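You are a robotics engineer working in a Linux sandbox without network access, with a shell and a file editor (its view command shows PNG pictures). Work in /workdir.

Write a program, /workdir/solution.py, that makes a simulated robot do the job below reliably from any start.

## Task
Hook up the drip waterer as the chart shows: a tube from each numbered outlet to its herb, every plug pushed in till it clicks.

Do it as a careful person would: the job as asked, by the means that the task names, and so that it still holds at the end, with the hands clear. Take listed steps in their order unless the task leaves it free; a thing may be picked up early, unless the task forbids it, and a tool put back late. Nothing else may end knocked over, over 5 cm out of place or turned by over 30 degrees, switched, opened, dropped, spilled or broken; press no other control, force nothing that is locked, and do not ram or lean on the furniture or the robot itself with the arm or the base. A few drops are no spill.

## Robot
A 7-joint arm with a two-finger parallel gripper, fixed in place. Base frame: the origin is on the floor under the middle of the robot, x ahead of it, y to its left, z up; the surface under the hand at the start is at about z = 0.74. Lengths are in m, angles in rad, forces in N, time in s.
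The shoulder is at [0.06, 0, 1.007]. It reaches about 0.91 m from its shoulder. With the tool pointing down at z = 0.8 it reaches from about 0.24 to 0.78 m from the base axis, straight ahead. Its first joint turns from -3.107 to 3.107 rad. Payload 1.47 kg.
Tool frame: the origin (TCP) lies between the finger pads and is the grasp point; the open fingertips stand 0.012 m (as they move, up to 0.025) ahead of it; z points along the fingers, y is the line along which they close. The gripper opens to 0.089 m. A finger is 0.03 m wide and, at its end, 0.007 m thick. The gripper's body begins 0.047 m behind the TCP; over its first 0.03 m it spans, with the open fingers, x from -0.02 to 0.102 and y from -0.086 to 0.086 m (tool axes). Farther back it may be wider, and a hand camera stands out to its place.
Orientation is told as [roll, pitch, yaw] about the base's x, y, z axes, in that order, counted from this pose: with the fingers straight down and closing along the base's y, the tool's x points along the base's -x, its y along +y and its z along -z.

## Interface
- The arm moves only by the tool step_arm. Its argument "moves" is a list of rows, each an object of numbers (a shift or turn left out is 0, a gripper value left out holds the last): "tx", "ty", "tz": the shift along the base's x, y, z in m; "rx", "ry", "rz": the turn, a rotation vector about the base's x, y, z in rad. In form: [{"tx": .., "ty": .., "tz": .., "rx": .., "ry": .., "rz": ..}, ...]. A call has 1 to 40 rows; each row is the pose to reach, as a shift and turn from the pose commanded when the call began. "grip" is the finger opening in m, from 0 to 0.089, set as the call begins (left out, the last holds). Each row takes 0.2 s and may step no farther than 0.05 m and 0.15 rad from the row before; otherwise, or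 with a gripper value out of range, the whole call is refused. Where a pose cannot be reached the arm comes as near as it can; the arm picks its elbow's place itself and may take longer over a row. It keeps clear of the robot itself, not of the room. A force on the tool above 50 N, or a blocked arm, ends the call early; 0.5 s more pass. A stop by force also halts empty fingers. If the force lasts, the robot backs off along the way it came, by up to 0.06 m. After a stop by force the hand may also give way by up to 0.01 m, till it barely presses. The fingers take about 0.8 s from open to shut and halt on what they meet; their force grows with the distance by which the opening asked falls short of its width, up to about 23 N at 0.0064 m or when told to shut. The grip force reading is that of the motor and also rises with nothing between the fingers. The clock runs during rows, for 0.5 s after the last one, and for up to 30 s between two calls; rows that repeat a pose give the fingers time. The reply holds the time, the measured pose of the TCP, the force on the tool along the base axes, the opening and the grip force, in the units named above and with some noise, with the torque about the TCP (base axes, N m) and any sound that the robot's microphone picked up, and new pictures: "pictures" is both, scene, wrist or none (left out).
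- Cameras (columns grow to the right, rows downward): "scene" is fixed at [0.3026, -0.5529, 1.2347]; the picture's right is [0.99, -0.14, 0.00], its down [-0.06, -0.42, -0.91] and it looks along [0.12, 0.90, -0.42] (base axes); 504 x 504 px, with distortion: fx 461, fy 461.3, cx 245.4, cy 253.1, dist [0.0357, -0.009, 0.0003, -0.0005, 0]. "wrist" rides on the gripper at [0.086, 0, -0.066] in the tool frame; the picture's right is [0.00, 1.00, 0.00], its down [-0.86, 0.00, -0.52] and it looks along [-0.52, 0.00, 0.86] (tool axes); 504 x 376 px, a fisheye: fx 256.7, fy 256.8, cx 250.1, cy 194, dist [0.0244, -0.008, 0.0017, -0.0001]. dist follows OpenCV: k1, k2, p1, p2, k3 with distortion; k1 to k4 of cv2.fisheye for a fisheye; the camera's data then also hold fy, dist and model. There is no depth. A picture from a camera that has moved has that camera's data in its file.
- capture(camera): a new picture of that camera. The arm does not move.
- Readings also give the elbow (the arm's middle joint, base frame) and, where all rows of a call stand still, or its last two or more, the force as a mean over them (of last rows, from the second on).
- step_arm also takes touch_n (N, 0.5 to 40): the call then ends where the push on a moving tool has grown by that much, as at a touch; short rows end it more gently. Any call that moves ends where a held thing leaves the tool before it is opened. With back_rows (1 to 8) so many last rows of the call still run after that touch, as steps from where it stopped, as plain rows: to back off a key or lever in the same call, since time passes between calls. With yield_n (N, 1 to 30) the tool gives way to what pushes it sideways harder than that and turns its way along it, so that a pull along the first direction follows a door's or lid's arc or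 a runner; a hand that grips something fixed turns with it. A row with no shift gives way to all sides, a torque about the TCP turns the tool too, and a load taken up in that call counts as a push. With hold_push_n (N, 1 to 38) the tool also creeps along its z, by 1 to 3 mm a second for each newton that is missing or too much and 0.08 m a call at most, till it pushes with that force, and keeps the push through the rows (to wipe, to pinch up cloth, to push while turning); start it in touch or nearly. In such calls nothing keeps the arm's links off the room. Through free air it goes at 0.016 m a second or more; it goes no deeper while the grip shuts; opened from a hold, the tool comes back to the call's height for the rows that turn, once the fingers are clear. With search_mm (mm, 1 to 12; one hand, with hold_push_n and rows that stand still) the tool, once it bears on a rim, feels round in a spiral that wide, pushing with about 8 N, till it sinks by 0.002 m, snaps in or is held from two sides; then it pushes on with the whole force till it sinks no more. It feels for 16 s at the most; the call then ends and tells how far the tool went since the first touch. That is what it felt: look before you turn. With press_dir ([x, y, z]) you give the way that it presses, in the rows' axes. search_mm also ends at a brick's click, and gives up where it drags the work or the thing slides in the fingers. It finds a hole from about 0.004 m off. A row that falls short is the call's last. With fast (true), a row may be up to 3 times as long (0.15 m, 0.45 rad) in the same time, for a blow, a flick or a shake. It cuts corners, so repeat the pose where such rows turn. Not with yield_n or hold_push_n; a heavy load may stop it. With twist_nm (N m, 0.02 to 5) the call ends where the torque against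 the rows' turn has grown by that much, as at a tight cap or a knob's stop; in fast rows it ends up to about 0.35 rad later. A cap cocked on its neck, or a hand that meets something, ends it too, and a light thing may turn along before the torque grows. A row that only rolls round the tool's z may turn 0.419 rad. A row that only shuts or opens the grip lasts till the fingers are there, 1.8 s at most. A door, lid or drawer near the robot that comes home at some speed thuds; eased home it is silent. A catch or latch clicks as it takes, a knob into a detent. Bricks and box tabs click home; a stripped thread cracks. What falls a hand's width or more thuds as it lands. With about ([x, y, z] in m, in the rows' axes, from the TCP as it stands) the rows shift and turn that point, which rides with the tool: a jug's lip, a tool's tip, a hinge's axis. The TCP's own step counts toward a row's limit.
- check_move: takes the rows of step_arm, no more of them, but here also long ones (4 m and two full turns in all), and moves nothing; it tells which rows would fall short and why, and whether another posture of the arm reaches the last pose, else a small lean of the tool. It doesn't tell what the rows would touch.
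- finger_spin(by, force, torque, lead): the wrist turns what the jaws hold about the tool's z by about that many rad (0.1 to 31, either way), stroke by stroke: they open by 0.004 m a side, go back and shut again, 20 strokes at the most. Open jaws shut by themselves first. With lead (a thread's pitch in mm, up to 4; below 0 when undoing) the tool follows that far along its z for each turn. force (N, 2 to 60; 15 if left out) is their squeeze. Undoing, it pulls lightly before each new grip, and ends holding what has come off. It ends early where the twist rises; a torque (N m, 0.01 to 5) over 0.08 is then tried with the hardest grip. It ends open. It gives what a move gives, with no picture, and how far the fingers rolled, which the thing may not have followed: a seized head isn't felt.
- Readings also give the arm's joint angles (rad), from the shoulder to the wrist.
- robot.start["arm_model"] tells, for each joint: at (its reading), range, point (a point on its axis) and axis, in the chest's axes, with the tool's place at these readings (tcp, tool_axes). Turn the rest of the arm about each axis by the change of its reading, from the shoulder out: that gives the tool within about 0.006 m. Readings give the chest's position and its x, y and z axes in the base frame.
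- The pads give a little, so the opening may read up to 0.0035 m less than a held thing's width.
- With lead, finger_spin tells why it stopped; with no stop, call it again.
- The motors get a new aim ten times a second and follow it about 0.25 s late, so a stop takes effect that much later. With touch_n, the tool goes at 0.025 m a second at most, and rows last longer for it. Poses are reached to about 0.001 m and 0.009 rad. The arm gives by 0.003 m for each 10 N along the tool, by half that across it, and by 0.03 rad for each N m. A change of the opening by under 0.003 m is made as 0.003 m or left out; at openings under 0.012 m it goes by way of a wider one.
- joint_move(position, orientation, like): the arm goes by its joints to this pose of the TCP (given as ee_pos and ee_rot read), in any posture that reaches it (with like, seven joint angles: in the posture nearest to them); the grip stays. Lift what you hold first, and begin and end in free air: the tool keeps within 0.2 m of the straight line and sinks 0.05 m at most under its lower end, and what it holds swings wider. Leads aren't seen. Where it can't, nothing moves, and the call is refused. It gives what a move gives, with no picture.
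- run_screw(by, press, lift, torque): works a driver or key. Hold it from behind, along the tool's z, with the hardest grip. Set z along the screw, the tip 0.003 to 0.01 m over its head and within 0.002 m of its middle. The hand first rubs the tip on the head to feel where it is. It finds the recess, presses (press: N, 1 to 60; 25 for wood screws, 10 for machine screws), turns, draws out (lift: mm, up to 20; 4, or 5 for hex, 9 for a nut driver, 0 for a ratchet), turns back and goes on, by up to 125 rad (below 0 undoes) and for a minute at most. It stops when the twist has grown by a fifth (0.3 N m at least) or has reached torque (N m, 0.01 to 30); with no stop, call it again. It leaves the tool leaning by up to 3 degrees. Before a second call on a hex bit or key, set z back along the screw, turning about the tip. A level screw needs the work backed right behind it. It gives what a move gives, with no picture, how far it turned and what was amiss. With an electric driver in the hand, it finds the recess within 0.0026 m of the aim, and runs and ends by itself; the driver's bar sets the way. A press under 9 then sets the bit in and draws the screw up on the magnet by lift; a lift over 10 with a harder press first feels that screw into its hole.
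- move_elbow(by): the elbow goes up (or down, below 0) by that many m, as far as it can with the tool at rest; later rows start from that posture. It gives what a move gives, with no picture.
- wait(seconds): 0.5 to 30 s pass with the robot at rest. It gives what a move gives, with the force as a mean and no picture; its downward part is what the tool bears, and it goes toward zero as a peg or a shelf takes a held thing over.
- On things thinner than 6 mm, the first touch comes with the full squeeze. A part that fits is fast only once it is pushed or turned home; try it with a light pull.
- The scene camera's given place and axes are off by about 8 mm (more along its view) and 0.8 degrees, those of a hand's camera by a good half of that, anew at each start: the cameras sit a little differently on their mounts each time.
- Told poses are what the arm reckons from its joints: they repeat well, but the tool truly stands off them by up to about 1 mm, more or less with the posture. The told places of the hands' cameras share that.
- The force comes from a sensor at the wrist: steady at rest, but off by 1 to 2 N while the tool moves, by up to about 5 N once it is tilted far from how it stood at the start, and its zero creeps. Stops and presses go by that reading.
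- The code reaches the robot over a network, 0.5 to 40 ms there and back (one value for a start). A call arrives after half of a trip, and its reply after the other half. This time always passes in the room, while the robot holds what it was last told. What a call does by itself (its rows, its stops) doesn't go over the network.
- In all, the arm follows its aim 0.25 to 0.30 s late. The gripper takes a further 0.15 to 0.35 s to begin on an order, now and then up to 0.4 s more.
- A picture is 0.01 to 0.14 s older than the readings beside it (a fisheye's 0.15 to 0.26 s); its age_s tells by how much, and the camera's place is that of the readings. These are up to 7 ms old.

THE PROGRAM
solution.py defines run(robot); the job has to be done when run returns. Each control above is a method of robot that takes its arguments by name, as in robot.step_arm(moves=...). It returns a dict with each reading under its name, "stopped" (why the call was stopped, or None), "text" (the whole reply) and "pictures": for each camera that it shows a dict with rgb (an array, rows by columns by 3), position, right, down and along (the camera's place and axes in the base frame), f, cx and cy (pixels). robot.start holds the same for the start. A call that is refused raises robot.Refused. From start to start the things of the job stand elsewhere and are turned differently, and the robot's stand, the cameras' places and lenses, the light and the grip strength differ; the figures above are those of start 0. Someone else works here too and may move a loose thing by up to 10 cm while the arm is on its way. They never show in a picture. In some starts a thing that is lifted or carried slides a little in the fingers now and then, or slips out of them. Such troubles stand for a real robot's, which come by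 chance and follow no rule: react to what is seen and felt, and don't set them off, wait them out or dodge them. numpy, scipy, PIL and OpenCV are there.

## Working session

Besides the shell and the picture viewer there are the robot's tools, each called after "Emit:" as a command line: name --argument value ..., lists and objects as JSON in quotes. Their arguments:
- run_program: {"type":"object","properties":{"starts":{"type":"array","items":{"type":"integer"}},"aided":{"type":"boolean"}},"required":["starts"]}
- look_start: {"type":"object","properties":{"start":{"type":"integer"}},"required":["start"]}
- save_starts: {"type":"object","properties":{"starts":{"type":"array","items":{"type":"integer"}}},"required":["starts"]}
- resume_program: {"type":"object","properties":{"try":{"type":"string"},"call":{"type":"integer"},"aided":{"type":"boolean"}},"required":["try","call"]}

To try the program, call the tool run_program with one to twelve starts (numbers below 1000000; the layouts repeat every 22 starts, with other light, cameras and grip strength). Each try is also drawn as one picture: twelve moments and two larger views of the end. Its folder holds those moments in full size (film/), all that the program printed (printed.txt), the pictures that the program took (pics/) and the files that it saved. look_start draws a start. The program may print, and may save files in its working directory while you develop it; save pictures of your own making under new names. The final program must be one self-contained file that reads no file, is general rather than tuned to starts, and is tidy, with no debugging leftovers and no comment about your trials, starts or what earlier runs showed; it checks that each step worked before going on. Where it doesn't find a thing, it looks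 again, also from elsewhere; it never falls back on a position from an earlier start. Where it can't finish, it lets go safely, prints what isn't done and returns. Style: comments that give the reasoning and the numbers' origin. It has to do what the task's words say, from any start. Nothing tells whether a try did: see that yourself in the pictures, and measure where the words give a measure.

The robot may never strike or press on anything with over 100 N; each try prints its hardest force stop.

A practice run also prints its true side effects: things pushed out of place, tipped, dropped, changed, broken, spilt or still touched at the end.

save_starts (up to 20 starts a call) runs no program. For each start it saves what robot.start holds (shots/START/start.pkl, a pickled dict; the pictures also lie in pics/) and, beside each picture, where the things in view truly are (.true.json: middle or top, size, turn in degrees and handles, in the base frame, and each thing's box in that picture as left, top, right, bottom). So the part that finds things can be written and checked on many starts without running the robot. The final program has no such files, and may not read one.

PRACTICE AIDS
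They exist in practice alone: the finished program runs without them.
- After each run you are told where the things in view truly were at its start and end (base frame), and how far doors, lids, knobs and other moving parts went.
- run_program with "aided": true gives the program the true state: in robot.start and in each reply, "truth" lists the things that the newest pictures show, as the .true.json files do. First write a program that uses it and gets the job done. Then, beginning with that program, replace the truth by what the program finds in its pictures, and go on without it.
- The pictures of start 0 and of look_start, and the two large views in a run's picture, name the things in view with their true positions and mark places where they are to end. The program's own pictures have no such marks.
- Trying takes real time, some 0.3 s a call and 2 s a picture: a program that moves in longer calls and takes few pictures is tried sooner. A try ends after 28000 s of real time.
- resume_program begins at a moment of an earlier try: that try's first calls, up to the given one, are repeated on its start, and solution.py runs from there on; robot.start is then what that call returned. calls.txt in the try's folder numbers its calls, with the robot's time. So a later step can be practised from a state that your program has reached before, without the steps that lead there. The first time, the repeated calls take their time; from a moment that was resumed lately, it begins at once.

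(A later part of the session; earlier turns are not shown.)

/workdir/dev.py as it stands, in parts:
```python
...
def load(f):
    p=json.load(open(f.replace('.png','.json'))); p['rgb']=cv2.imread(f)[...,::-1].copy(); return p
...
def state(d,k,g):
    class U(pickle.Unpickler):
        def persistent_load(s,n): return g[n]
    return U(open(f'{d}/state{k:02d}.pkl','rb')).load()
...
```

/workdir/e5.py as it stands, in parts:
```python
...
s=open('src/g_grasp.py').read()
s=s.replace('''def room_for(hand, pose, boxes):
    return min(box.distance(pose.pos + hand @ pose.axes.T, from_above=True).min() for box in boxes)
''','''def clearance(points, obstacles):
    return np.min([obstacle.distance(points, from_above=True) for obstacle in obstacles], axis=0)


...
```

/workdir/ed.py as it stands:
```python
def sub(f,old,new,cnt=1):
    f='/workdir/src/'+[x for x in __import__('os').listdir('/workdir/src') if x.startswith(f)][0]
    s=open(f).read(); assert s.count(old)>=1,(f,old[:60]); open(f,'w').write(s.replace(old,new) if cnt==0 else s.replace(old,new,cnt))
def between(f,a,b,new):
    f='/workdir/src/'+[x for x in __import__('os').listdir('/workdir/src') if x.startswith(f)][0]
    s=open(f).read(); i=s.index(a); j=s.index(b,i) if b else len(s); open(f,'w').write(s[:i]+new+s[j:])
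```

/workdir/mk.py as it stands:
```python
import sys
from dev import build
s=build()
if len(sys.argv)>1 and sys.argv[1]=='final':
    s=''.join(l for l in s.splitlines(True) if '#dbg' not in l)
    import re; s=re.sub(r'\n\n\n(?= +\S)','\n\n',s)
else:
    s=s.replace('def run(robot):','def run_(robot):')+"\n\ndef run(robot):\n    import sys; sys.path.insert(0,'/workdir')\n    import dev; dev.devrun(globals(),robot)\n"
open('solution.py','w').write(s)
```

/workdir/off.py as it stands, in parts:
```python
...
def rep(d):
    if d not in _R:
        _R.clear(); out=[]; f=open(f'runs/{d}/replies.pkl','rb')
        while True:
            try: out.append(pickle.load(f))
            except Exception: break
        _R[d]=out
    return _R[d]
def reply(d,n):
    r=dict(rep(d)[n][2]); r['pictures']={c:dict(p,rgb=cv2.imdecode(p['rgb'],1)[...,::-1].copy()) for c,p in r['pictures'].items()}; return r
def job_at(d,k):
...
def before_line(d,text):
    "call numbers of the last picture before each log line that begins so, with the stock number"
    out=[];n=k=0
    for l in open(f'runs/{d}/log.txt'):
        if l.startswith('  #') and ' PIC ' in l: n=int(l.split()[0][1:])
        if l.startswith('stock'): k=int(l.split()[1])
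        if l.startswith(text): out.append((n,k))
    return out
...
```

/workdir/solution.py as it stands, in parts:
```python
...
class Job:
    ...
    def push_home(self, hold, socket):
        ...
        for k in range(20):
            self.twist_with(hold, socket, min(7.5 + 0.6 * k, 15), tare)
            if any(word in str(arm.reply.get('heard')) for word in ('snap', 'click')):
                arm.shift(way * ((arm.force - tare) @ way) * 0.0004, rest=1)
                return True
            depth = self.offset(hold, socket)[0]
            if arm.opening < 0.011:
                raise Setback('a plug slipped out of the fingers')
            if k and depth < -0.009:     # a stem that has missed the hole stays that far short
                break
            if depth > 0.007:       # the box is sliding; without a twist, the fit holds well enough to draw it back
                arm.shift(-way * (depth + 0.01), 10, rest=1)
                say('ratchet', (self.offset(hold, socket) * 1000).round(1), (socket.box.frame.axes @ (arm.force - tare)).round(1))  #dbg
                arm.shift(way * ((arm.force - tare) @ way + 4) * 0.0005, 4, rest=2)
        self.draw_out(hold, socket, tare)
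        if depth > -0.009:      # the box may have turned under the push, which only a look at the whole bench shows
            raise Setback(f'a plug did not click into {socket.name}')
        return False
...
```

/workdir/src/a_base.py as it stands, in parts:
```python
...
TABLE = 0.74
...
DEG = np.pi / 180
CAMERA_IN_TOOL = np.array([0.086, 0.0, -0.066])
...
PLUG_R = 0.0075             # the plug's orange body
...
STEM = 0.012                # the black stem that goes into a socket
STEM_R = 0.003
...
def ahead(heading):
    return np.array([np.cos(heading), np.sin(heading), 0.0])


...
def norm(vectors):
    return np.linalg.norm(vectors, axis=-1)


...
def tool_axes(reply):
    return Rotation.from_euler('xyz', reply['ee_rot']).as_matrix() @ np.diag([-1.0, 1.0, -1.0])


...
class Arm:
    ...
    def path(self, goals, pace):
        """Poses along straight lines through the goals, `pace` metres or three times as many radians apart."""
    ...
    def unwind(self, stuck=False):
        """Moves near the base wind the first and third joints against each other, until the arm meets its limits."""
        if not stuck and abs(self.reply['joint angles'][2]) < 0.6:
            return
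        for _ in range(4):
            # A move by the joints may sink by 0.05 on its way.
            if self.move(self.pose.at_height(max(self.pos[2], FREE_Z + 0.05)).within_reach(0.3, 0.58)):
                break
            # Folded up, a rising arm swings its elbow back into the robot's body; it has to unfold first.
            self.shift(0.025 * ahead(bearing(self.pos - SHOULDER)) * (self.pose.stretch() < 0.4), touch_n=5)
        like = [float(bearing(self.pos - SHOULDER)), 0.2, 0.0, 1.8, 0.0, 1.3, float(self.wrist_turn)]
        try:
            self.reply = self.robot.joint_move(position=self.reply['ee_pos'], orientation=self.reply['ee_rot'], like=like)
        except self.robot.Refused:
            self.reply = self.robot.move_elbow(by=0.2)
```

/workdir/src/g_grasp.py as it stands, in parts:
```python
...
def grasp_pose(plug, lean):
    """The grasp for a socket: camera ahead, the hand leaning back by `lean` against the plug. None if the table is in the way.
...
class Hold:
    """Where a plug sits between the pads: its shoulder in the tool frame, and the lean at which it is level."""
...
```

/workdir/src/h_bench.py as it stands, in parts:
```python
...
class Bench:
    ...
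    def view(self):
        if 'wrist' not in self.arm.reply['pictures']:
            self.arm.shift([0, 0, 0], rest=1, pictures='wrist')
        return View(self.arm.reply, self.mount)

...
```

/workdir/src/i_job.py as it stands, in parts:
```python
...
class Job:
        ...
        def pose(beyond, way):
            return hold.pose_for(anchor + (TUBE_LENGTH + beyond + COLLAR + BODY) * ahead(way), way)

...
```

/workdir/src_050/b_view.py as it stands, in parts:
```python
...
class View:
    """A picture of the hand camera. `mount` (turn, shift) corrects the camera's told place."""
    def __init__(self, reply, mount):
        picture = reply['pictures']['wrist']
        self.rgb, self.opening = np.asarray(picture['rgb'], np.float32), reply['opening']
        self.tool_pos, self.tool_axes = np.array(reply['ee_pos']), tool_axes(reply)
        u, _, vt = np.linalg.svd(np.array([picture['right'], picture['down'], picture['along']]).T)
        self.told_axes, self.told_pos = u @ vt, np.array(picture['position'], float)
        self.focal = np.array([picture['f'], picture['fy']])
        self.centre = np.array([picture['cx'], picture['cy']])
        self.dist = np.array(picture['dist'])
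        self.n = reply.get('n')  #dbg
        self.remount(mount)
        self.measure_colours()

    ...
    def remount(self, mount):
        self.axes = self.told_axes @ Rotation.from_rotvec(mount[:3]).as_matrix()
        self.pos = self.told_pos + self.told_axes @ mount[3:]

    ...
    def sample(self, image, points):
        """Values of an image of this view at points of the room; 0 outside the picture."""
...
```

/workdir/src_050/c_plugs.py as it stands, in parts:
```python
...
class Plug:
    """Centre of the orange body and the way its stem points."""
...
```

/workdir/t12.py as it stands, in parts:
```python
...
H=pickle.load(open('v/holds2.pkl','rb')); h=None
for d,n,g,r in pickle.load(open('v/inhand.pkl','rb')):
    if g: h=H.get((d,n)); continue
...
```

```bash
cd /workdir; sed -n '/^def calibrate/,/^$/p' src/c_plugs.py; sed -n '/^def calibrate/,$p' src/c_plugs.py | sed -n 1,70p; cat > t39.py <<'E'
from off import *
import glob
for d in sorted(glob.glob('runs/050_*')):
    d=d[5:]
    R=rep(d); X=[];Y=[]
    for n,x in enumerate(R):
        r=x[2]
        if 'wrist' in r.get('pictures',{}):
            p=r['pictures']['wrist']; A=tool_axes(r); X.append(np.c_[A,np.eye(3)]); Y.append(np.array(p['position'])-r['ee_pos'])
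    X=np.concatenate(X);Y=np.concatenate(Y); s=np.linalg.lstsq(X,Y,rcond=None)[0]
    r=R[0][2]; c0=(np.array(r['pictures']['wrist']['position'])-r['ee_pos'])@tool_axes(r)
    print(d,'c',(s[:3]*1000).round(1),'b',(s[3:]*1000).round(1),'rms',((X@s-Y).std()*1000).round(2),'c0',(c0*1000).round(1),[l for l in open(f'runs/{d}/log.txt') if l.startswith('mount')][0].strip())
E
python t39.py
```

```text
def calibrate(views, plugs, mount):
    """The camera's true place on the hand: the one at which all views agree about where the plugs are."""
    lone = [p for p in plugs if all(q is p or norm(q.centre - p.centre) > 0.035 for q in plugs)]
    centres = np.array([p.centre for p in lone])
    sightings = []
    for view in views:
        for k, centre in enumerate(centres):
            rows, columns, share = patch_around(view, centre, 0.026)
            way = centre - view.pos
            if share > 0.9 and -way[2] > 0.62 * norm(way):
                orange = view.orange[rows, columns]
                weight = np.clip(orange / max(np.percentile(orange, 92), 0.5) - 0.25, 0, 0.5)
                if weight.sum() > 0.05 * len(rows):
                    sightings.append((view, k, np.c_[columns, rows].T @ weight / weight.sum()))
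    extents = fingertip_extents(views)

def calibrate(views, plugs, mount):
    """The camera's true place on the hand: the one at which all views agree about where the plugs are."""
    lone = [p for p in plugs if all(q is p or norm(q.centre - p.centre) > 0.035 for q in plugs)]
    centres = np.array([p.centre for p in lone])
    sightings = []
    for view in views:
        for k, centre in enumerate(centres):
            rows, columns, share = patch_around(view, centre, 0.026)
            way = centre - view.pos
            if share > 0.9 and -way[2] > 0.62 * norm(way):
                orange = view.orange[rows, columns]
                weight = np.clip(orange / max(np.percentile(orange, 92), 0.5) - 0.25, 0, 0.5)
                if weight.sum() > 0.05 * len(rows):
                    sightings.append((view, k, np.c_[columns, rows].T @ weight / weight.sum()))
    extents = fingertip_extents(views)

    def misfit(x):
        points = x[6:].reshape(-1, 3)
        for view in views:
            view.remount(x[:6])
        errors = [(view.project(points[k]) - pixel) / 0.4 for view, k, pixel in sightings]
        errors += [((fingertip_corners(views[0], side) @ ways.T).max(0) - extent) / 0.5
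                   for side, ways, extent in extents]
        # The mount is told to about 0.5 degrees and 5 mm; most plugs lie flat on the table.
        return np.concatenate(errors + [x[:3] / (0.5 * DEG), x[3:6] / 0.005, (points[:, 2] - TABLE - PLUG_R) / 0.0005])

    x = least_squares(misfit, np.r_[mount, centres.ravel()], loss='soft_l1', x_scale=0.001, max_nfev=30).x
    for view in views:
        view.remount(x[:6])
    return x[:6]
050_start36 c [ 86.4  -0.  -66.2] b [-0.4  1.3 -0.2] rms 0.17 c0 [ 86.9   1.2 -65.8] mount [-0.0032  0.0011 -0.0052  0.0047  0.0004  0.0008]
050_start49 c [ 86.5  -0.  -66.2] b [-1.6  0.1 -0.2] rms 0.15 c0 [ 88.    0.2 -66.1] mount [-0.0047 -0.0004 -0.0051 -0.0033 -0.0007 -0.0047]
050_start50 c [ 86.4  -0.  -66.2] b [ 1.1 -0.7 -0.2] rms 0.16 c0 [ 85.3  -0.6 -66.4] mount [-0.0043 -0.0017 -0.0002 -0.0002  0.0045  0.007 ]
050_start67 c [ 86.4   0.  -66.2] b [-0.5 -1.2 -0.1] rms 0.16 c0 [ 86.9  -1.1 -66.1] mount [ 0.0004  0.0009  0.004  -0.0074 -0.003   0.006 ]
050_start82 c [ 86.6  -0.1 -66.2] b [-0.9 -0.3 -0.1] rms 0.07 c0 [ 87.2  -0.8 -65.9] mount [-0.004   0.0103 -0.0046 -0.0034  0.0025 -0.0001]
050_start84 c [ 86.4   0.  -66.1] b [ 0.8  1.4 -0.1] rms 0.16 c0 [ 85.7   1.4 -66.1] mount [-0.0035  0.0033 -0.0047  0.0013 -0.0024  0.0037]
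050_start85 c [ 86.5  -0.  -66. ] b [-0.   1.1 -0. ] rms 0.15 c0 [ 86.4   1.  -66.1] mount [-0.0042  0.0059  0.0058  0.002   0.004  -0.0046]
050_start86 c [ 86.4  -0.  -66.1] b [ 1.6 -0.2 -0.1] rms 0.16 c0 [ 84.9  -0.  -66.2] mount [-0.0037 -0.0104 -0.0018  0.0046  0.0039  0.0014]
```

```bash
cd /workdir; cat > t40.py <<'E'
from off import *
import glob
P=[]
for d in sorted(glob.glob('runs/050_*')):
    d=d[5:]
    R=rep(d); X=[];Y=[]
    for n,x in enumerate(R):
        r=x[2]
        if 'wrist' in r.get('pictures',{}):
            p=r['pictures']['wrist']; A=tool_axes(r); X.append(np.c_[A,np.eye(3)]); Y.append(np.array(p['position'])-r['ee_pos'])
    b=np.linalg.lstsq(np.concatenate(X),np.concatenate(Y),rcond=None)[0][3:]
    row=state(f'runs/{d}',1,globals())['row'].heading
    hd=lambda n:Arm(type('R',(),dict(start=R[n][2]))()).pose.heading
    g=None;top=False
    for l in open(f'runs/{d}/log.txt'):
        if l.startswith('  #'): n=int(l.split()[0][1:])
        if l.startswith('== next'): top=False;g=None
        if l.startswith('by top'): top=True
        if l.startswith('grip '): g=n
        if l.startswith('in hand') and g and not top:
            h=hd(g); e=b-Rotation.from_rotvec([0,0,h-row]).apply(b)
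            P.append((-e@ahead(h)*1000,float(l.split()[3]))); g=None
P=np.array(P); print(P.round(1).T); print(np.corrcoef(P.T)[0,1],np.polyfit(*P.T,1),P[:,1].std(),(P[:,1]-P[:,0]).std())
E
python t40.py
```

```text
[[ 0.5 -1.6 -1.4 -1.1 -0.9  0.3  1.8  1.9  1.9 -0.1  1.9  0.2 -1.7  0.7  0.8  0.7 -1.4 -0.5  1.1 -0.6  2.   2.  -0.5  1.7 -0.5  2.1 -0.5  2.2 -1.  -0.9 -1.  -0.9 -1.1 -0.8 -1.1 -1.  -0.9  1.3  1.9
   1.4  1.8  1.3  1.8  1.1]
 [-3.  -0.   0.3  1.2  0.6  1.8  2.4  2.7  2.1  1.2  3.6  1.8  0.3  1.5  2.7  2.1  1.2  1.2  1.5  1.5  2.7  2.7  0.9  3.3 -0.   3.3  0.9  3.   0.6  0.9  0.6  1.2  1.2  0.3  0.9  1.5  0.6  2.7  2.1
   2.4  2.1  2.7  2.7  2.1]]
0.7081528514795649 [0.652 1.36 ] 1.177533754845972 0.9426940150059475
```

```bash
cd /workdir; python - <<'E'
from off import *
import glob
C=[]
for f in glob.glob('shots/*/start.pkl'):
    r=pickle.load(open(f,'rb')); C.append((np.array(r['pictures']['wrist']['position'])-r['ee_pos'])@tool_axes(r))
C=np.array(C)*1000; print(len(C),C.mean(0),C.min(0),C.max(0))
from ed import *
sub('b','''        self.told_axes, self.told_pos = u @ vt, np.array(picture['position'], float)
''','''        # The picture's own position strays from the tool's by up to 0.002, while the camera is rigid on the hand.
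        self.told_axes, self.told_pos = u @ vt, self.tool_pos + self.tool_axes @ CAMERA_IN_TOOL
''')
E
python mk.py; cat > t41.py <<'E'
from off import *
import glob
# collect in-hand pictures with the outcome of the push that follows
D=[]
for d in sorted(glob.glob('runs/04[0-9]_*')+glob.glob('runs/03[6-9]_*')+glob.glob('runs/050_*')):
    d=d[5:]
    if not os.path.exists(f'runs/{d}/log.txt') or not os.path.exists(f'runs/{d}/state01.pkl'): continue
    L=open(f'runs/{d}/log.txt').read().split('\n'); n=0
    try: m=state(f'runs/{d}',1,globals())['mount']; R=rep(d)
    except Exception as e: continue
    for i,l in enumerate(L):
        if l.startswith('  #') and ' PIC ' in l: n=int(l.split()[0][1:])
        if l.startswith('in hand'):
            rest=[x for x in L[i+1:i+120] if not x.startswith('  #')]
            kind='line' if rest and rest[0].startswith('cube') else 'other'
            tw=0;click=False;felt=None;enter=None
            for x in rest:
                if x.startswith(('in hand','SETBACK','stock','==')): break
                if x.startswith('felt'): felt=float(x.split()[1])
                if x.startswith('enter'): enter=x[6:]
                if x.startswith('twist'):
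                    tw+=1
                    if 'snap' in x or 'click' in x: click=True;break
            r=dict(R[n][2]); r.pop('truth',None)
            D.append(dict(d=d,n=n,kind=kind,tw=tw,click=click,felt=felt,enter=enter,old=l,mount=m,reply=r))
pickle.dump(D,open('v/inhand.pkl','wb')); print(len(D),sum(x['kind']=='line' for x in D),sum(x['click'] for x in D))
E
python t41.py
```

```text
49 [ 86.312   0.11  -65.932] [ 83.073  -1.7   -66.3  ] [ 87.966   1.571 -63.566]
317 248 240
```

```bash
cd /workdir; cat > t42.py <<'E'
from off import *
D=pickle.load(open('v/inhand.pkl','rb'))
def outline(sh,lean,eye):
    axis,aside=np.array([np.cos(lean),0,np.sin(lean)]),np.array([0,1.,0])
    points,outward=[],[]
    for along, radius, offsets in ((STEM, 0.002, (0, 0.0006, 0.0012)), (0, PLUG_R, (0.0043, 0.005, 0.0057, 0.0064))):
        centre = sh + along * axis
        lower = np.cross(axis, aside) * np.tanh(50 * (eye - centre) @ axis / norm(eye - centre))
        points += [centre + y * aside + np.sqrt(radius ** 2 - y * y) * lower for y in np.r_[offsets, np.negative(offsets)]]
        outward += [axis] * (2 * len(offsets))
    for along, side in itertools.product((0.0045, 0.0065, 0.0085), (-aside, aside)):
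        points.append(sh + along * axis + STEM_R * side); outward.append(side)
    return np.array(points),np.array(outward)
def fit(h,view,gap=0.0006):
    eye=(view.pos - view.tool_pos) @ view.tool_axes; aside=np.array([0,1.,0])
    shifts=(np.arange(-0.012,0.012,0.0002)[:,None,None]*h.axis+np.arange(-0.002,0.0021,0.0002)[:,None]*aside).reshape(-1,1,3)
    rel=view.rgb/view.wood
    image=cv2.GaussianBlur(np.dstack([rel.min(-1),1.5*(rel[...,1]-rel[...,0])]).astype(np.float32),(0,0),0.7)
    out=[]
    for dp in np.arange(-30,30.1,2)*DEG:
        P,O=outline(h.shoulder,h.lean+dp,eye)
        i,o=(view.sample(image,view.tool_pos+(P+shifts+g*O)@view.tool_axes.T) for g in(-gap,gap))
        c=np.clip((o-i).max(-1),0,1).mean(1); b=np.argmax(c-4*norm(shifts[:,0])); out.append((c[b],dp/DEG,shifts[b,0]@h.axis*1000,shifts[b,0,1]*1000))
    return np.array(out)
def view_of(x):
    r=dict(x['reply']); r['pictures']={c:dict(p,rgb=cv2.imdecode(p['rgb'],1)[...,::-1].copy()) for c,p in r['pictures'].items()}
    v=View(r,x['mount']); v.told_pos=np.array(r['pictures']['wrist']['position']); v.remount(x['mount'])
    lean=Arm(type('R',(),dict(start=r))()).pose.lean
    p=Plug([0.4,0,TABLE+PLUG_R],0.0); g=grasp_pose(p,np.clip(lean,10*DEG,39*DEG)); h=Hold(g,p)
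    return v,h
if __name__=='__main__':
    res=[]
    for x in D:
        if x['kind']!='line': continue
        v,h=view_of(x); o=fit(h,v); b=o[np.argmax(o[:,0]-0.001*np.abs(o[:,1]))]; z=o[15]
        x['fit']=b; x['zero']=z; x['lean']=h.lean/DEG; res.append(x)
    pickle.dump(res,open('v/inhand2.pkl','wb'))
    F=np.array([x['fit'] for x in res]); print(np.histogram(F[:,1],np.arange(-31,32,2)))
    for x in sorted(res,key=lambda x:x['fit'][1]):
        if abs(x['fit'][1]-np.median(F[:,1]))>7 or not x['click']: print(x['d'],x['n'],'lean %.0f'%x['lean'],x['fit'].round(2),x['zero'][[0,2]].round(2),x['tw'],x['click'],x['felt'],x['enter'])
E
time python t42.py
```

```text
(array([  0,   0,   0,   0,   0,   0,   0,   0,   0,   0,   1,   1,   5,  24,  99, 103,   4,   5,   1,   2,   1,   0,   0,   0,   0,   0,   0,   2,   0,   0,   0]), array([-31, -29, -27, -25, -23, -21, -19, -17, -15, -13, -11,  -9,  -7,  -5,  -3,  -1,   1,   3,   5,   7,   9,  11,  13,  15,  17,  19,  21,  23,  25,  27,  29,  31]))
038_start49 24 lean 14 [  0.53 -10.     1.     0.4 ] [0.46 0.6 ] 6 True -0.5 [-5.6 -0.5 -0.4] [-6.  -0.5  0.4]
037_start45 456 lean 15 [ 0.66 -6.    1.    0.2 ] [0.59 1.2 ] 1 False -2.6 [-9.5 -0.1 -0.1] [0.2 0.1 0. ]
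037_start44 154 lean 15 [ 0.7 -4.   0.6  0.2] [0.67 0.6 ] 1 False -0.5 [-7.1 -0.5 -0.8] [-6.9  0.3  3.4]
037_start45 161 lean 15 [ 0.66 -4.    1.8   0.8 ] [0.63 2.  ] 1 False -0.7 [-6.2  0.1 -0.3] [-4.2  1.   0. ]
037_start45 299 lean 15 [ 0.63 -4.    1.8   0.2 ] [0.58 1.8 ] 1 False -2.0 [-4.9  0.4  0.9] [-0.5  0.5  1.4]
037_start58 165 lean 15 [ 0.63 -4.    2.6  -0.4 ] [0.6 2.8] 1 False -1.2 [-7.5  0.  -1.7] [-8.1 -0.2  1.8]
037_start46 150 lean 15 [ 0.52 -2.    1.2   0.4 ] [0.51 1.2 ] 1 False -0.8 [-4.4 -0.6  0.9] [-0.2  0.2  0.2]
037_start64 230 lean 15 [ 0.65 -2.    2.   -0.4 ] [0.63 2.  ] 4 False 1.3 [-5.8 -0.8 -0.5] [-5.   0.2  0.2]
050_start36 211 lean 10 [0.29 6.   1.2  0.  ] [0.26 1.2 ] 23 False 2.5 [-7.6  0.  -0.1] [-10.1  -2.8   3.7]
038_start51 66 lean 14 [ 0.48  8.    2.2  -0.4 ] [0.42 1.8 ] 3 True 0.1 [-5.6  0.6  0.7] [-3.2  1.5  0.8]
050_start67 372 lean 10 [ 0.68  8.    0.2  -0.8 ] [0.52 0.  ] 9 True 2.0 [-8.1  0.3 -1.6] [-7.7 -0.2  0. ]
050_start49 213 lean 14 [ 0.5 10.   1.2  0. ] [0.44 0.2 ] 4 True -1.0 [-5.4  0.   0.1] [-4.  -1.5 -1. ]
038_start49 289 lean 10 [ 0.5 24.   1.4  0. ] [ 0.45 -1.2 ] 9 True 0.6 [-8.1  0.2  0.6] [-9.  -1.9  3.4]
038_start49 381 lean 10 [ 0.49 24.    3.8  -0.2 ] [0.46 1.2 ] 4 True -0.7 [-5.7  0.1  0.5] [-5.5 -1.1  2.1]
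real	1m39.813s
user	1m39.193s
sys	0m0.175s
```

```bash
cd /workdir; cat > t43.py <<'E'
import glob,os,re,numpy as np
S=[]
for d in sorted(glob.glob('runs/04[0-9]_*')+glob.glob('runs/03[89]_*')+glob.glob('runs/050_*')):
    if not os.path.exists(d+'/log.txt'): continue
    cur=None
    for l in open(d+'/log.txt'):
        if l.startswith('enter'): cur=[d[5:],[],False]; S.append(cur)
        if l.startswith(('enter','twist')) and cur and not cur[2]:
            v=[float(x) for x in re.findall(r'-?\d+\.\d*',l)[:6]]; cur[1].append(v)
            if 'snap' in l or 'click' in l: cur[2]=True
        if l.startswith(('in hand','SETBACK')): cur=None
print(len(S),sum(s[2] for s in S),np.bincount([len(s[1])-1 for s in S if s[2]]))
for s in S:
    a=np.array(s[1])
    if len(a)>7 or not s[2]: print(s[0],s[2],' '.join('%.1f/%.0f'%(x[0],-x[3]) for x in a))
E
python t43.py
```

```text
166 165 [ 0  0  0 31 75 33 16  7  0  3]
038_start49 True -8.1/9 -8.0/6 -7.8/7 -7.6/7 -7.2/9 -6.8/9 -6.3/9 -5.9/8 -3.9/8 -1.5/8
038_start49 True -5.1/4 -3.3/4 -1.0/4 0.6/6 2.5/5 5.0/5 7.0/5 8.9/4
038_start53 True -5.6/5 -5.1/5 -4.4/5 -3.6/7 -2.8/10 -1.8/7 -0.6/7 0.7/8
038_start65 True -7.3/8 -5.9/5 -5.5/6 -4.6/8 -3.7/8 -3.2/8 -2.3/9 -1.2/9 -0.4/8 1.5/8
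038_start65 True -5.7/6 -5.3/3 -4.2/7 -3.6/6 -2.9/8 -1.5/8 -0.5/7 1.1/8
050_start36 False -7.6/10 -7.5/5 -7.5/8 -7.2/7 -7.1/9 -7.0/11 -7.0/10 -6.8/11 -6.7/11 -6.8/10 -6.4/13 -6.0/13 -5.7/13 -5.1/13 -4.5/13 -4.0/16 -3.5/12 -2.7/15 -2.2/13 -1.3/13 1.2/10 0.1/-4 -1.1/-7 -6.0/-1
050_start49 True -5.7/3 -4.6/6 -4.0/9 -3.7/7 -3.0/9 -1.9/9 -0.8/6 0.8/8
050_start49 True -5.9/5 -5.2/5 -4.7/7 -3.9/9 -3.5/8 -2.7/7 -1.4/9 0.2/7
050_start67 True -8.1/8 -7.9/8 -7.7/8 -7.4/7 -6.9/8 -6.4/9 -5.6/9 -4.7/9 -2.4/5 -0.1/6
050_start85 True -6.0/3 -4.8/7 -3.9/6 -3.0/7 -2.4/10 -1.5/7 -0.4/7 1.1/10
050_start86 True -6.8/5 -5.2/5 -4.4/8 -3.9/5 -2.8/8 -2.0/8 -0.5/8 1.0/7
```

```bash
cd /workdir; python - <<'E'
from ed import *
sub('i','''            if k and depth < -0.009:     # a stem that has missed the hole stays that far short
''','''            # A stem that has missed the hole stays 0.009 short. One that binds at a slant must not be forced, or it tips.
            if k and depth < (-0.009 if k < 8 else -0.0055):
''')
E
python mk.py; python -m pyflakes solution.py 2>/dev/null | head; python t19.py 050_start82:4 050_start49:8 050_start36:5 2>&1 | cut -c1-250
```

```text
050_start82 4 t 7.7 box [1.2, 1.3, 1.2] plug 1.5 [(43, 273), (33, 227), (42, 298), (30, 227), (34, 300)]
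   next the herb of outlet 2 [-0.021 -0.373  0.746] 0.0
    [(0.9, ('top', 0, 0, True)), (2.4, ('top', 0, 0, False)), (2.9, (3, [-0.02, 0.04])), (3.1, (20, [-0.02, 0.04]))] t 0.5
050_start49 8 t 8.0 box [1.2, 1.2, 1.0] plug 1.7 [(39, 240), (48, 205), (39, 205), (27, 107), (23, 107)]
   next None [-0.236 -0.253  0.745] None
    [(0.6, ('top', 0, 0, False)), (1.7, (5, [0.1, 0.03])), (2.0, ('top', 0, 0, False)), (2.3, (31, [0.02, 0.06]))] t 0.6
050_start36 5 t 8.6 box [1.4, 1.0, 1.5] plug 1.6 [(44, 320), (31, 177), (29, 92), (29, 223), (56, 92)]
   next outlet 3 [-0.04  -0.205  0.747] 1.0
    [(0.9, ('top', 0, 12, True)), (2.4, ('top', 0, -12, False)), (2.9, (44, [0.06, 0.06])), (3.2, (45, [0.06, 0.04]))] t 0.4
```

```bash
cd /workdir; python mk.py; python -c "import ast;ast.parse(open('solution.py').read())"; grep -n "way_up\|dragged\|bench.boxes\|k < 8\|stuck" solution.py | cut -c1-160; ls runs | tail -3; cat mk.py
```

```text
207:    def unwind(self, stuck=False):
209:        if not stuck and abs(self.reply['joint angles'][2]) < 0.6:
1260:            self.arm.unwind(stuck=True)
1867:            room = min(box.distance(at_height(point, SOCKET_Z)) for box in bench.boxes)
1966:            if k and depth < (-0.009 if k < 8 else -0.0055):
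2020:            # A plug that is stuck half way is left in its socket; the next look finds it there.
050_start84
050_start85
050_start86
import sys
from dev import build
s=build()
if len(sys.argv)>1 and sys.argv[1]=='final':
    s=''.join(l for l in s.splitlines(True) if '#dbg' not in l)
    import re; s=re.sub(r'\n\n\n(?= +\S)','\n\n',s)
else:
    s=s.replace('def run(robot):','def run_(robot):')+"\n\ndef run(robot):\n    import sys; sys.path.insert(0,'/workdir')\n    import dev; dev.devrun(globals(),robot)\n"
open('solution.py','w').write(s)
```

Emit:
run_program --starts '[82,49,36,89,102,104,106,108,93,94]' --aided true

```text
start 82: the program ran to its end; ended at 1775 s after 611 calls; force stops 0; side effects: none; picture: runs/051_start82/film.png
truly, at the start (base frame, m): drip tube middle [0.23, -0.267, 0.743]; tube plug middle [0.521, -0.201, 0.747], turned -79.0 degrees; tube plug middle [-0.061, -0.328, 0.747], turned 99.0 degrees; drip tube middle [0.451, -0.249, 0.745]; tube plug middle [0.747, -0.285, 0.747], turned 85.0 degrees; tube plug middle [0.171, -0.16, 0.747], turned -120.0 degrees; drip tube middle [0.339, -0.289, 0.745]; tube plug middle [0.631, -0.35, 0.747], turned 73.0 degrees; tube plug middle [0.044, -0.244, 0.747], turned -99.0 degrees; drip tube middle [0.412, -0.383, 0.743]; tube plug middle [0.711, -0.377, 0.747], turned -91.0 degrees; tube plug middle [0.114, -0.388, 0.747], turned -93.0 degrees; drip tube middle [0.27, -0.386, 0.745]; tube plug middle [0.566, -0.423, 0.747], turned 79.0 degrees; tube plug middle [-0.027, -0.373, 0.747], turned -91.0 degrees
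truly, at the end (base frame, m): drip tube middle [0.427, -0.282, 0.77]; tube plug middle [0.55, -0.418, 0.801], turned -18.0 degrees; tube plug middle [0.422, -0.378, 0.802], turned -17.0 degrees; drip tube middle [0.188, -0.292, 0.772]; tube plug middle [0.264, -0.399, 0.802], turned 6.0 degrees; tube plug middle [0.154, -0.429, 0.802], turned -3.0 degrees; drip tube middle [0.149, -0.301, 0.769]; tube plug middle [0.304, -0.394, 0.801], turned -151.0 degrees; tube plug middle [-0.064, -0.411, 0.802], turned -3.0 degrees; drip tube middle [0.477, -0.292, 0.767]; tube plug middle [0.67, -0.418, 0.802], turned 0.0 degrees; tube plug middle [0.343, -0.389, 0.803], turned 1.0 degrees; drip tube middle [0.206, -0.274, 0.761]; tube plug middle [0.383, -0.383, 0.801], turned -9.0 degrees; tube plug middle [0.045, -0.42, 0.801], turned 2.0 degrees; short herb box middle [0.613, -0.507, 0.826], turned 180.0 degrees
All five tubes are plugged in as the chart shows.

start 49: the program ran to its end; ended at 1808 s after 635 calls; force stops 0; side effects: none; picture: runs/051_start49/film.png
truly, at the start (base frame, m): drip tube middle [0.34, 0.399, 0.745]; tube plug middle [0.415, 0.686, 0.747], turned -11.0 degrees; tube plug middle [0.306, 0.108, 0.747], turned -172.0 degrees; drip tube middle [0.354, 0.381, 0.743]; tube plug middle [0.354, 0.678, 0.747], turned -7.0 degrees; tube plug middle [0.357, 0.085, 0.747], turned -9.0 degrees; drip tube middle [0.426, 0.162, 0.745]; tube plug middle [0.406, 0.46, 0.748], turned -104.0 degrees; tube plug middle [0.439, -0.136, 0.747], turned 179.0 degrees; drip tube middle [0.4, 0.26, 0.743]; tube plug middle [0.423, 0.557, 0.747], turned -2.0 degrees; tube plug middle [0.385, -0.037, 0.747], turned -176.0 degrees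; drip tube middle [0.46, 0.293, 0.743]; tube plug middle [0.461, 0.592, 0.747], turned -1.0 degrees; tube plug middle [0.458, -0.005, 0.747], turned -180.0 degrees; drip waterer middle [0.633, 0.356, 0.816], turned -89.0 degrees
truly, at the end (base frame, m): drip tube middle [0.429, 0.38, 0.778]; tube plug middle [0.548, 0.504, 0.802], turned 107.0 degrees; tube plug middle [0.528, 0.432, 0.802], turned 90.0 degrees; drip tube middle [0.381, 0.225, 0.767]; tube plug middle [0.531, 0.273, 0.802], turned 98.0 degrees; tube plug middle [0.526, 0.158, 0.802], turned -91.0 degrees; drip tube middle [0.405, 0.198, 0.765]; tube plug middle [0.528, 0.393, 0.801], turned -84.0 degrees; tube plug middle [0.523, 0.048, 0.802], turned -97.0 degrees; drip tube middle [0.42, 0.155, 0.769]; tube plug middle [0.531, 0.313, 0.801], turned -86.0 degrees; tube plug middle [0.523, -0.061, 0.802], turned -97.0 degrees; drip tube middle [0.485, 0.45, 0.786]; tube plug middle [0.504, 0.616, 0.802], turned 111.0 degrees; tube plug middle [0.529, 0.352, 0.802], turned 93.0 degrees; short herb box middle [0.608, 0.595, 0.826], turned -69.0 degrees
All five tubes are plugged in as the chart shows.

start 36: the program ran to its end; ended at 1353 s after 414 calls; force stops 0; side effects: none; picture: runs/051_start36/film.png
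truly, at the start (base frame, m): drip tube middle [0.354, 0.122, 0.746]; tube plug middle [0.467, 0.389, 0.747], turned -38.0 degrees; tube plug middle [0.335, -0.17, 0.747], turned -175.0 degrees; drip tube middle [0.313, 0.209, 0.746]; tube plug middle [0.298, 0.501, 0.747], turned 7.0 degrees; tube plug middle [0.227, -0.062, 0.73], turned 151.0 degrees; drip tube middle [0.363, 0.24, 0.743]; tube plug middle [0.364, 0.539, 0.747], turned 0.0 degrees; tube plug middle [0.363, -0.058, 0.747], turned -180.0 degrees; drip tube middle [0.501, 0.31, 0.746]; tube plug middle [0.438, 0.6, 0.747], turned -167.0 degrees; tube plug middle [0.521, 0.016, 0.747], turned -5.0 degrees; drip tube middle [0.524, 0.139, 0.745]; tube plug middle [0.512, 0.436, 0.747], turned -175.0 degrees; tube plug middle [0.495, -0.155, 0.748], turned -35.0 degrees; drip waterer middle [0.62, 0.259, 0.816], turned -88.0 degrees
truly, at the end (base frame, m): drip tube middle [0.425, 0.03, 0.768]; tube plug middle [0.518, 0.215, 0.801], turned -78.0 degrees; tube plug middle [0.563, -0.165, 0.802], turned 138.0 degrees; drip tube middle [0.39, 0.095, 0.767]; tube plug middle [0.52, 0.175, 0.802], turned 77.0 degrees; tube plug middle [0.553, 0.055, 0.802], turned -90.0 degrees; drip tube middle [0.429, 0.307, 0.774]; tube plug middle [0.547, 0.453, 0.801], turned 76.0 degrees; tube plug middle [0.514, 0.334, 0.802], turned -72.0 degrees; drip tube middle [0.428, 0.358, 0.771]; tube plug middle [0.522, 0.57, 0.802], turned 103.0 degrees; tube plug middle [0.517, 0.255, 0.803], turned 91.0 degrees; drip tube middle [0.428, 0.136, 0.77]; tube plug middle [0.515, 0.295, 0.801], turned 93.0 degrees; tube plug middle [0.559, -0.055, 0.801], turned 85.0 degrees; short herb box middle [0.621, 0.533,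 0.826], turned -78.0 degrees
All five tubes are plugged in as the chart shows.

start 89: the program ran to its end; ended at 1535 s after 505 calls; force stops 0; side effects: none; picture: runs/051_start89/film.png
truly, at the start (base frame, m): drip tube middle [0.326, 0.157, 0.743]; tube plug middle [0.315, 0.455, 0.747], turned 2.0 degrees; tube plug middle [0.336, -0.141, 0.747], turned -178.0 degrees; drip tube middle [0.271, 0.253, 0.743]; tube plug middle [0.27, 0.552, 0.747], turned 0.0 degrees; tube plug middle [0.272, -0.045, 0.747], turned -179.0 degrees; drip tube middle [0.384, 0.187, 0.743]; tube plug middle [0.394, 0.485, 0.747], turned -2.0 degrees; tube plug middle [0.374, -0.112, 0.747], turned 178.0 degrees; drip tube middle [0.358, 0.321, 0.743]; tube plug middle [0.351, 0.619, 0.747], turned 2.0 degrees; tube plug middle [0.341, 0.024, 0.747], turned -9.0 degrees; drip tube middle [0.415, 0.25, 0.743]; tube plug middle [0.415, 0.549, 0.747], turned 0.0 degrees; tube plug middle [0.415, -0.049, 0.747], turned -180.0 degrees; long herb box middle [0.535, -0.004, 0.826], turned -94.0 degrees
truly, at the end (base frame, m): drip tube middle [0.34, 0.365, 0.77]; tube plug middle [0.472, 0.476, 0.802], turned 84.0 degrees; tube plug middle [0.457, 0.37, 0.802], turned -75.0 degrees; drip tube middle [0.307, 0.174, 0.77]; tube plug middle [0.459, 0.211, 0.802], turned -86.0 degrees; tube plug middle [0.454, 0.111, 0.801], turned -98.0 degrees; drip tube middle [0.336, 0.106, 0.774]; tube plug middle [0.459, 0.251, 0.801], turned -87.0 degrees; tube plug middle [0.44, -0.107, 0.802], turned -100.0 degrees; drip tube middle [0.324, 0.406, 0.771]; tube plug middle [0.441, 0.592, 0.801], turned 100.0 degrees; tube plug middle [0.458, 0.29, 0.803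], turned 86.0 degrees; drip tube middle [0.323, 0.175, 0.765]; tube plug middle [0.457, 0.331, 0.801], turned -86.0 degrees; tube plug middle [0.447, 0.002, 0.801], turned -103.0 degrees; short herb box middle [0.543, 0.559, 0.826], turned -76.0 degrees
All five tubes are plugged in as the chart shows.

start 102: the program ran to its end; ended at 1332 s after 431 calls; force stops 0; side effects: none; picture: runs/051_start102/film.png
truly, at the start (base frame, m): drip tube middle [0.354, 0.122, 0.746]; tube plug middle [0.467, 0.389, 0.747], turned -38.0 degrees; tube plug middle [0.335, -0.17, 0.747], turned -175.0 degrees; drip tube middle [0.313, 0.209, 0.746]; tube plug middle [0.298, 0.501, 0.747], turned 7.0 degrees; tube plug middle [0.227, -0.062, 0.73], turned 151.0 degrees; drip tube middle [0.363, 0.24, 0.743]; tube plug middle [0.364, 0.539, 0.747], turned 0.0 degrees; tube plug middle [0.363, -0.058, 0.747], turned -180.0 degrees; drip tube middle [0.501, 0.31, 0.746]; tube plug middle [0.438, 0.6, 0.747], turned -167.0 degrees; tube plug middle [0.521, 0.016, 0.747], turned -5.0 degrees; drip tube middle [0.524, 0.139, 0.745]; tube plug middle [0.512, 0.436, 0.747], turned -175.0 degrees; tube plug middle [0.495, -0.155, 0.748], turned -35.0 degrees; long herb box middle [0.647, -0.052, 0.826], turned -88.0 degrees
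truly, at the end (base frame, m): drip tube middle [0.423, 0.03, 0.769]; tube plug middle [0.518, 0.215, 0.801], turned -84.0 degrees; tube plug middle [0.562, -0.165, 0.802], turned -94.0 degrees; drip tube middle [0.39, 0.095, 0.767]; tube plug middle [0.52, 0.175, 0.802], turned -44.0 degrees; tube plug middle [0.553, 0.054, 0.802], turned -89.0 degrees; drip tube middle [0.429, 0.307, 0.775]; tube plug middle [0.547, 0.452, 0.801], turned 88.0 degrees; tube plug middle [0.513, 0.334, 0.802], turned -39.0 degrees; drip tube middle [0.436, 0.354, 0.771]; tube plug middle [0.522, 0.57, 0.802], turned 103.0 degrees; tube plug middle [0.517, 0.255, 0.803], turned 90.0 degrees; drip tube middle [0.427, 0.136, 0.77]; tube plug middle [0.515, 0.295, 0.801], turned 93.0 degrees; tube plug middle [0.559, -0.055, 0.801], turned 85.0 degrees; short herb box middle [0.621, 0.533, 0.826], turned -78.0 degrees
All five tubes are plugged in as the chart shows.

start 104: the program ran to its end; ended at 1659 s after 588 calls; force stops 0; side effects: none; picture: runs/051_start104/film.png
truly, at the start (base frame, m): drip tube middle [0.23, -0.267, 0.743]; tube plug middle [0.521, -0.201, 0.747], turned -79.0 degrees; tube plug middle [-0.061, -0.328, 0.747], turned 99.0 degrees; drip tube middle [0.451, -0.249, 0.745]; tube plug middle [0.747, -0.285, 0.747], turned 85.0 degrees; tube plug middle [0.171, -0.16, 0.747], turned -120.0 degrees; drip tube middle [0.339, -0.289, 0.745]; tube plug middle [0.631, -0.35, 0.747], turned 73.0 degrees; tube plug middle [0.044, -0.244, 0.747], turned -99.0 degrees; drip tube middle [0.412, -0.383, 0.743]; tube plug middle [0.711, -0.377, 0.747], turned -91.0 degrees; tube plug middle [0.114, -0.388, 0.747], turned -93.0 degrees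; drip tube middle [0.27, -0.386, 0.745]; tube plug middle [0.566, -0.423, 0.747], turned 79.0 degrees; tube plug middle [-0.027, -0.373, 0.747], turned -91.0 degrees; long herb box middle [0.037, -0.509, 0.826], turned 175.0 degrees
truly, at the end (base frame, m): drip tube middle [0.205, -0.26, 0.771]; tube plug middle [0.268, -0.392, 0.802], turned -91.0 degrees; tube plug middle [0.154, -0.428, 0.802], turned 175.0 degrees; drip tube middle [0.504, -0.25, 0.773]; tube plug middle [0.55, -0.417, 0.802], turned 177.0 degrees; tube plug middle [0.426, -0.376, 0.801], turned -166.0 degrees; drip tube middle [0.145, -0.288, 0.768]; tube plug middle [0.308, -0.388, 0.801], turned -5.0 degrees; tube plug middle [-0.065, -0.411, 0.802], turned -3.0 degrees; drip tube middle [0.474, -0.294, 0.766]; tube plug middle [0.669, -0.418, 0.802], turned 0.0 degrees; tube plug middle [0.346, -0.385, 0.803], turned -1.0 degrees; drip tube middle [0.208, -0.273, 0.766]; tube plug middle [0.386, -0.38, 0.801], turned -3.0 degrees; tube plug middle [0.044, -0.42, 0.801], turned 2.0 degrees; short herb box middle [0.613, -0.507, 0.826], turned -180.0 degrees
All five tubes are plugged in as the chart shows.

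start 106: the program ran to its end; ended at 1304 s after 423 calls; force stops 0; side effects: none; picture: runs/051_start106/film.png
truly, at the start (base frame, m): drip tube middle [0.295, 0.192, 0.743]; tube plug middle [0.296, 0.491, 0.747], turned -1.0 degrees; tube plug middle [0.293, -0.106, 0.747], turned -180.0 degrees; drip tube middle [0.354, 0.329, 0.743]; tube plug middle [0.346, 0.627, 0.747], turned 1.0 degrees; tube plug middle [0.362, 0.03, 0.747], turned -178.0 degrees; drip tube middle [0.453, 0.173, 0.747]; tube plug middle [0.535, 0.459, 0.747], turned 165.0 degrees; tube plug middle [0.422, -0.119, 0.747], turned 7.0 degrees; drip tube middle [0.463, 0.312, 0.743]; tube plug middle [0.437, 0.609, 0.747], turned 4.0 degrees; tube plug middle [0.479, 0.014, 0.747], turned 177.0 degrees; drip tube middle [0.437, 0.199, 0.745]; tube plug middle [0.506, 0.473, 0.748], turned -47.0 degrees; tube plug middle [0.475, -0.091, 0.747], turned -168.0 degrees; drip waterer middle [0.63, 0.314, 0.816], turned -88.0 degrees
truly, at the end (base frame, m): drip tube middle [0.389, 0.181, 0.77]; tube plug middle [0.53, 0.231, 0.802], turned -11.0 degrees; tube plug middle [0.547, 0.114, 0.801], turned -108.0 degrees; drip tube middle [0.38, 0.456, 0.77]; tube plug middle [0.536, 0.515, 0.802], turned 85.0 degrees; tube plug middle [0.523, 0.39, 0.801], turned -95.0 degrees; drip tube middle [0.41, 0.436, 0.766]; tube plug middle [0.524, 0.633, 0.802], turned 95.0 degrees; tube plug middle [0.526, 0.31, 0.802], turned 81.0 degrees; drip tube middle [0.399, 0.183, 0.767]; tube plug middle [0.525, 0.35, 0.802], turned -85.0 degrees; tube plug middle [0.531, 0.005, 0.801], turned -107.0 degrees; drip tube middle [0.411, 0.116, 0.77]; tube plug middle [0.528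, 0.271, 0.801], turned -86.0 degrees; short herb box middle [0.618, 0.586, 0.826], turned -84.0 degrees; drip waterer middle [0.631, 0.314, 0.816], turned -88.0 degrees
All five tubes are plugged in as the chart shows.

start 108: the program ran to its end; ended at 1305 s after 416 calls; force stops 0; side effects: none; picture: runs/051_start108/film.png
truly, at the start (base frame, m): drip tube middle [0.344, 0.207, 0.743]; tube plug middle [0.33, 0.505, 0.747], turned 2.0 degrees; tube plug middle [0.358, -0.091, 0.747], turned -177.0 degrees; drip tube middle [0.377, 0.308, 0.744]; tube plug middle [0.369, 0.606, 0.747], turned 2.0 degrees; tube plug middle [0.383, 0.009, 0.747], turned -179.0 degrees; drip tube middle [0.461, 0.402, 0.745]; tube plug middle [0.519, 0.694, 0.748], turned -23.0 degrees; tube plug middle [0.4, 0.11, 0.748], turned -173.0 degrees; drip tube middle [0.471, 0.23, 0.743]; tube plug middle [0.454, 0.528, 0.747], turned 2.0 degrees; tube plug middle [0.484, -0.068, 0.747], turned -178.0 degrees; drip tube middle [0.471, 0.311, 0.748]; tube plug middle [0.454, 0.602, 0.748], turned 13.0 degrees; tube plug middle [0.381, 0.036, 0.758], turned 143.0 degrees; long herb box middle [0.647, 0.047, 0.826], turned -100.0 degrees
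truly, at the end (base frame, m): drip tube middle [0.423, 0.24, 0.771]; tube plug middle [0.567, 0.277, 0.802], turned 61.0 degrees; tube plug middle [0.577, 0.17, 0.802], turned -98.0 degrees; drip tube middle [0.436, 0.5, 0.77]; tube plug middle [0.598, 0.536, 0.802], turned 91.0 degrees; tube plug middle [0.572, 0.436, 0.802], turned 95.0 degrees; drip tube middle [0.445, 0.253, 0.771]; tube plug middle [0.572, 0.397, 0.802], turned 88.0 degrees; tube plug middle [0.559, 0.062, 0.802], turned 74.0 degrees; drip tube middle [0.44, 0.168, 0.767]; tube plug middle [0.568, 0.317, 0.801], turned -84.0 degrees; tube plug middle [0.541, -0.046, 0.802], turned -107.0 degrees; drip tube middle [0.459, 0.469, 0.767]; tube plug middle [0.587, 0.655, 0.802], turned -82.0 degrees; tube plug middle [0.57, 0.356, 0.802], turned -88.0 degrees; short herb box middle [0.681, 0.606, 0.826], turned -85.0 degrees
All five tubes are plugged in as the chart shows.

start 93: the program ran to its end; ended at 1521 s after 520 calls; force stops 0; side effects: none; picture: runs/051_start93/film.png
truly, at the start (base frame, m): drip tube middle [0.34, 0.399, 0.745]; tube plug middle [0.415, 0.686, 0.747], turned -11.0 degrees; tube plug middle [0.306, 0.108, 0.747], turned -172.0 degrees; drip tube middle [0.354, 0.381, 0.743]; tube plug middle [0.354, 0.678, 0.747], turned -7.0 degrees; tube plug middle [0.357, 0.085, 0.747], turned -9.0 degrees; drip tube middle [0.426, 0.162, 0.745]; tube plug middle [0.406, 0.46, 0.748], turned -104.0 degrees; tube plug middle [0.439, -0.136, 0.747], turned 179.0 degrees; drip tube middle [0.4, 0.26, 0.743]; tube plug middle [0.423, 0.557, 0.747], turned -2.0 degrees; tube plug middle [0.385, -0.037, 0.747], turned -176.0 degrees; drip tube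 middle [0.46, 0.293, 0.743]; tube plug middle [0.461, 0.592, 0.747], turned -1.0 degrees; tube plug middle [0.458, -0.005, 0.747], turned -180.0 degrees
truly, at the end (base frame, m): drip tube middle [0.363, 0.474, 0.77]; tube plug middle [0.498, 0.539, 0.802], turned 92.0 degrees; tube plug middle [0.527, 0.433, 0.802], turned -103.0 degrees; drip tube middle [0.38, 0.224, 0.771]; tube plug middle [0.532, 0.273, 0.802], turned 60.0 degrees; tube plug middle [0.526, 0.158, 0.802], turned -91.0 degrees; drip tube middle [0.403, 0.214, 0.77]; tube plug middle [0.529, 0.393, 0.802], turned -86.0 degrees; tube plug middle [0.524, 0.048, 0.802], turned -96.0 degrees; drip tube middle [0.411, 0.147, 0.767]; tube plug middle [0.53, 0.313, 0.801], turned -86.0 degrees; tube plug middle [0.523, -0.061, 0.802], turned -97.0 degrees; drip tube middle [0.423, 0.458, 0.788]; tube plug middle [0.48, 0.658, 0.802], turned 96.0 degrees; tube plug middle [0.529, 0.352, 0.802], turned 92.0 degrees; short herb box middle [0.578, 0.613, 0.826], turned -82.0 degrees
All five tubes are plugged in as the chart shows.

start 94: the program ran to its end; ended at 1653 s after 561 calls; force stops 0; side effects: none; picture: runs/051_start94/film.png
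truly, at the start (base frame, m): drip tube middle [0.401, 0.183, 0.745]; tube plug middle [0.416, 0.481, 0.747], turned 179.0 degrees; tube plug middle [0.388, -0.114, 0.747], turned 3.0 degrees; drip tube middle [0.265, 0.253, 0.743]; tube plug middle [0.252, 0.551, 0.747], turned 2.0 degrees; tube plug middle [0.278, -0.045, 0.747], turned -177.0 degrees; drip tube middle [0.344, 0.344, 0.745]; tube plug middle [0.346, 0.643, 0.747], turned 3.0 degrees; tube plug middle [0.341, 0.046, 0.747], turned -177.0 degrees; drip tube middle [0.345, 0.342, 0.744]; tube plug middle [0.305, 0.638, 0.747], turned 54.0 degrees; tube plug middle [0.393, 0.048, 0.748], turned -11.0 degrees; drip tube middle [0.397, 0.255, 0.743]; tube plug middle [0.364, 0.552, 0.747], turned 1.0 degrees; tube plug middle [0.438, -0.04, 0.747], turned -174.0 degrees; drip waterer middle [0.572, 0.303, 0.816], turned -90.0 degrees
truly, at the end (base frame, m): drip tube middle [0.367, 0.145, 0.766]; tube plug middle [0.468, 0.344, 0.802], turned 85.0 degrees; tube plug middle [0.493, -0.015, 0.802], turned 96.0 degrees; drip tube middle [0.329, 0.158, 0.77]; tube plug middle [0.467, 0.224, 0.802], turned -70.0 degrees; tube plug middle [0.488, 0.095, 0.802], turned -91.0 degrees; drip tube middle [0.323, 0.43, 0.768]; tube plug middle [0.457, 0.588, 0.801], turned -59.0 degrees; tube plug middle [0.467, 0.304, 0.801], turned -94.0 degrees; drip tube middle [0.338, 0.431, 0.773]; tube plug middle [0.505, 0.479, 0.802], turned 101.0 degrees; tube plug middle [0.468, 0.384, 0.802], turned -94.0 degrees; drip tube middle [0.367, 0.065, 0.766]; tube plug middle [0.468, 0.264, 0.802], turned -89.0 degrees; tube plug middle [0.497, -0.125, 0.801], turned -96.0 degrees; short herb box middle [0.563, 0.571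, 0.826], turned -67.0 degrees
All five tubes are plugged in as the chart shows.
```

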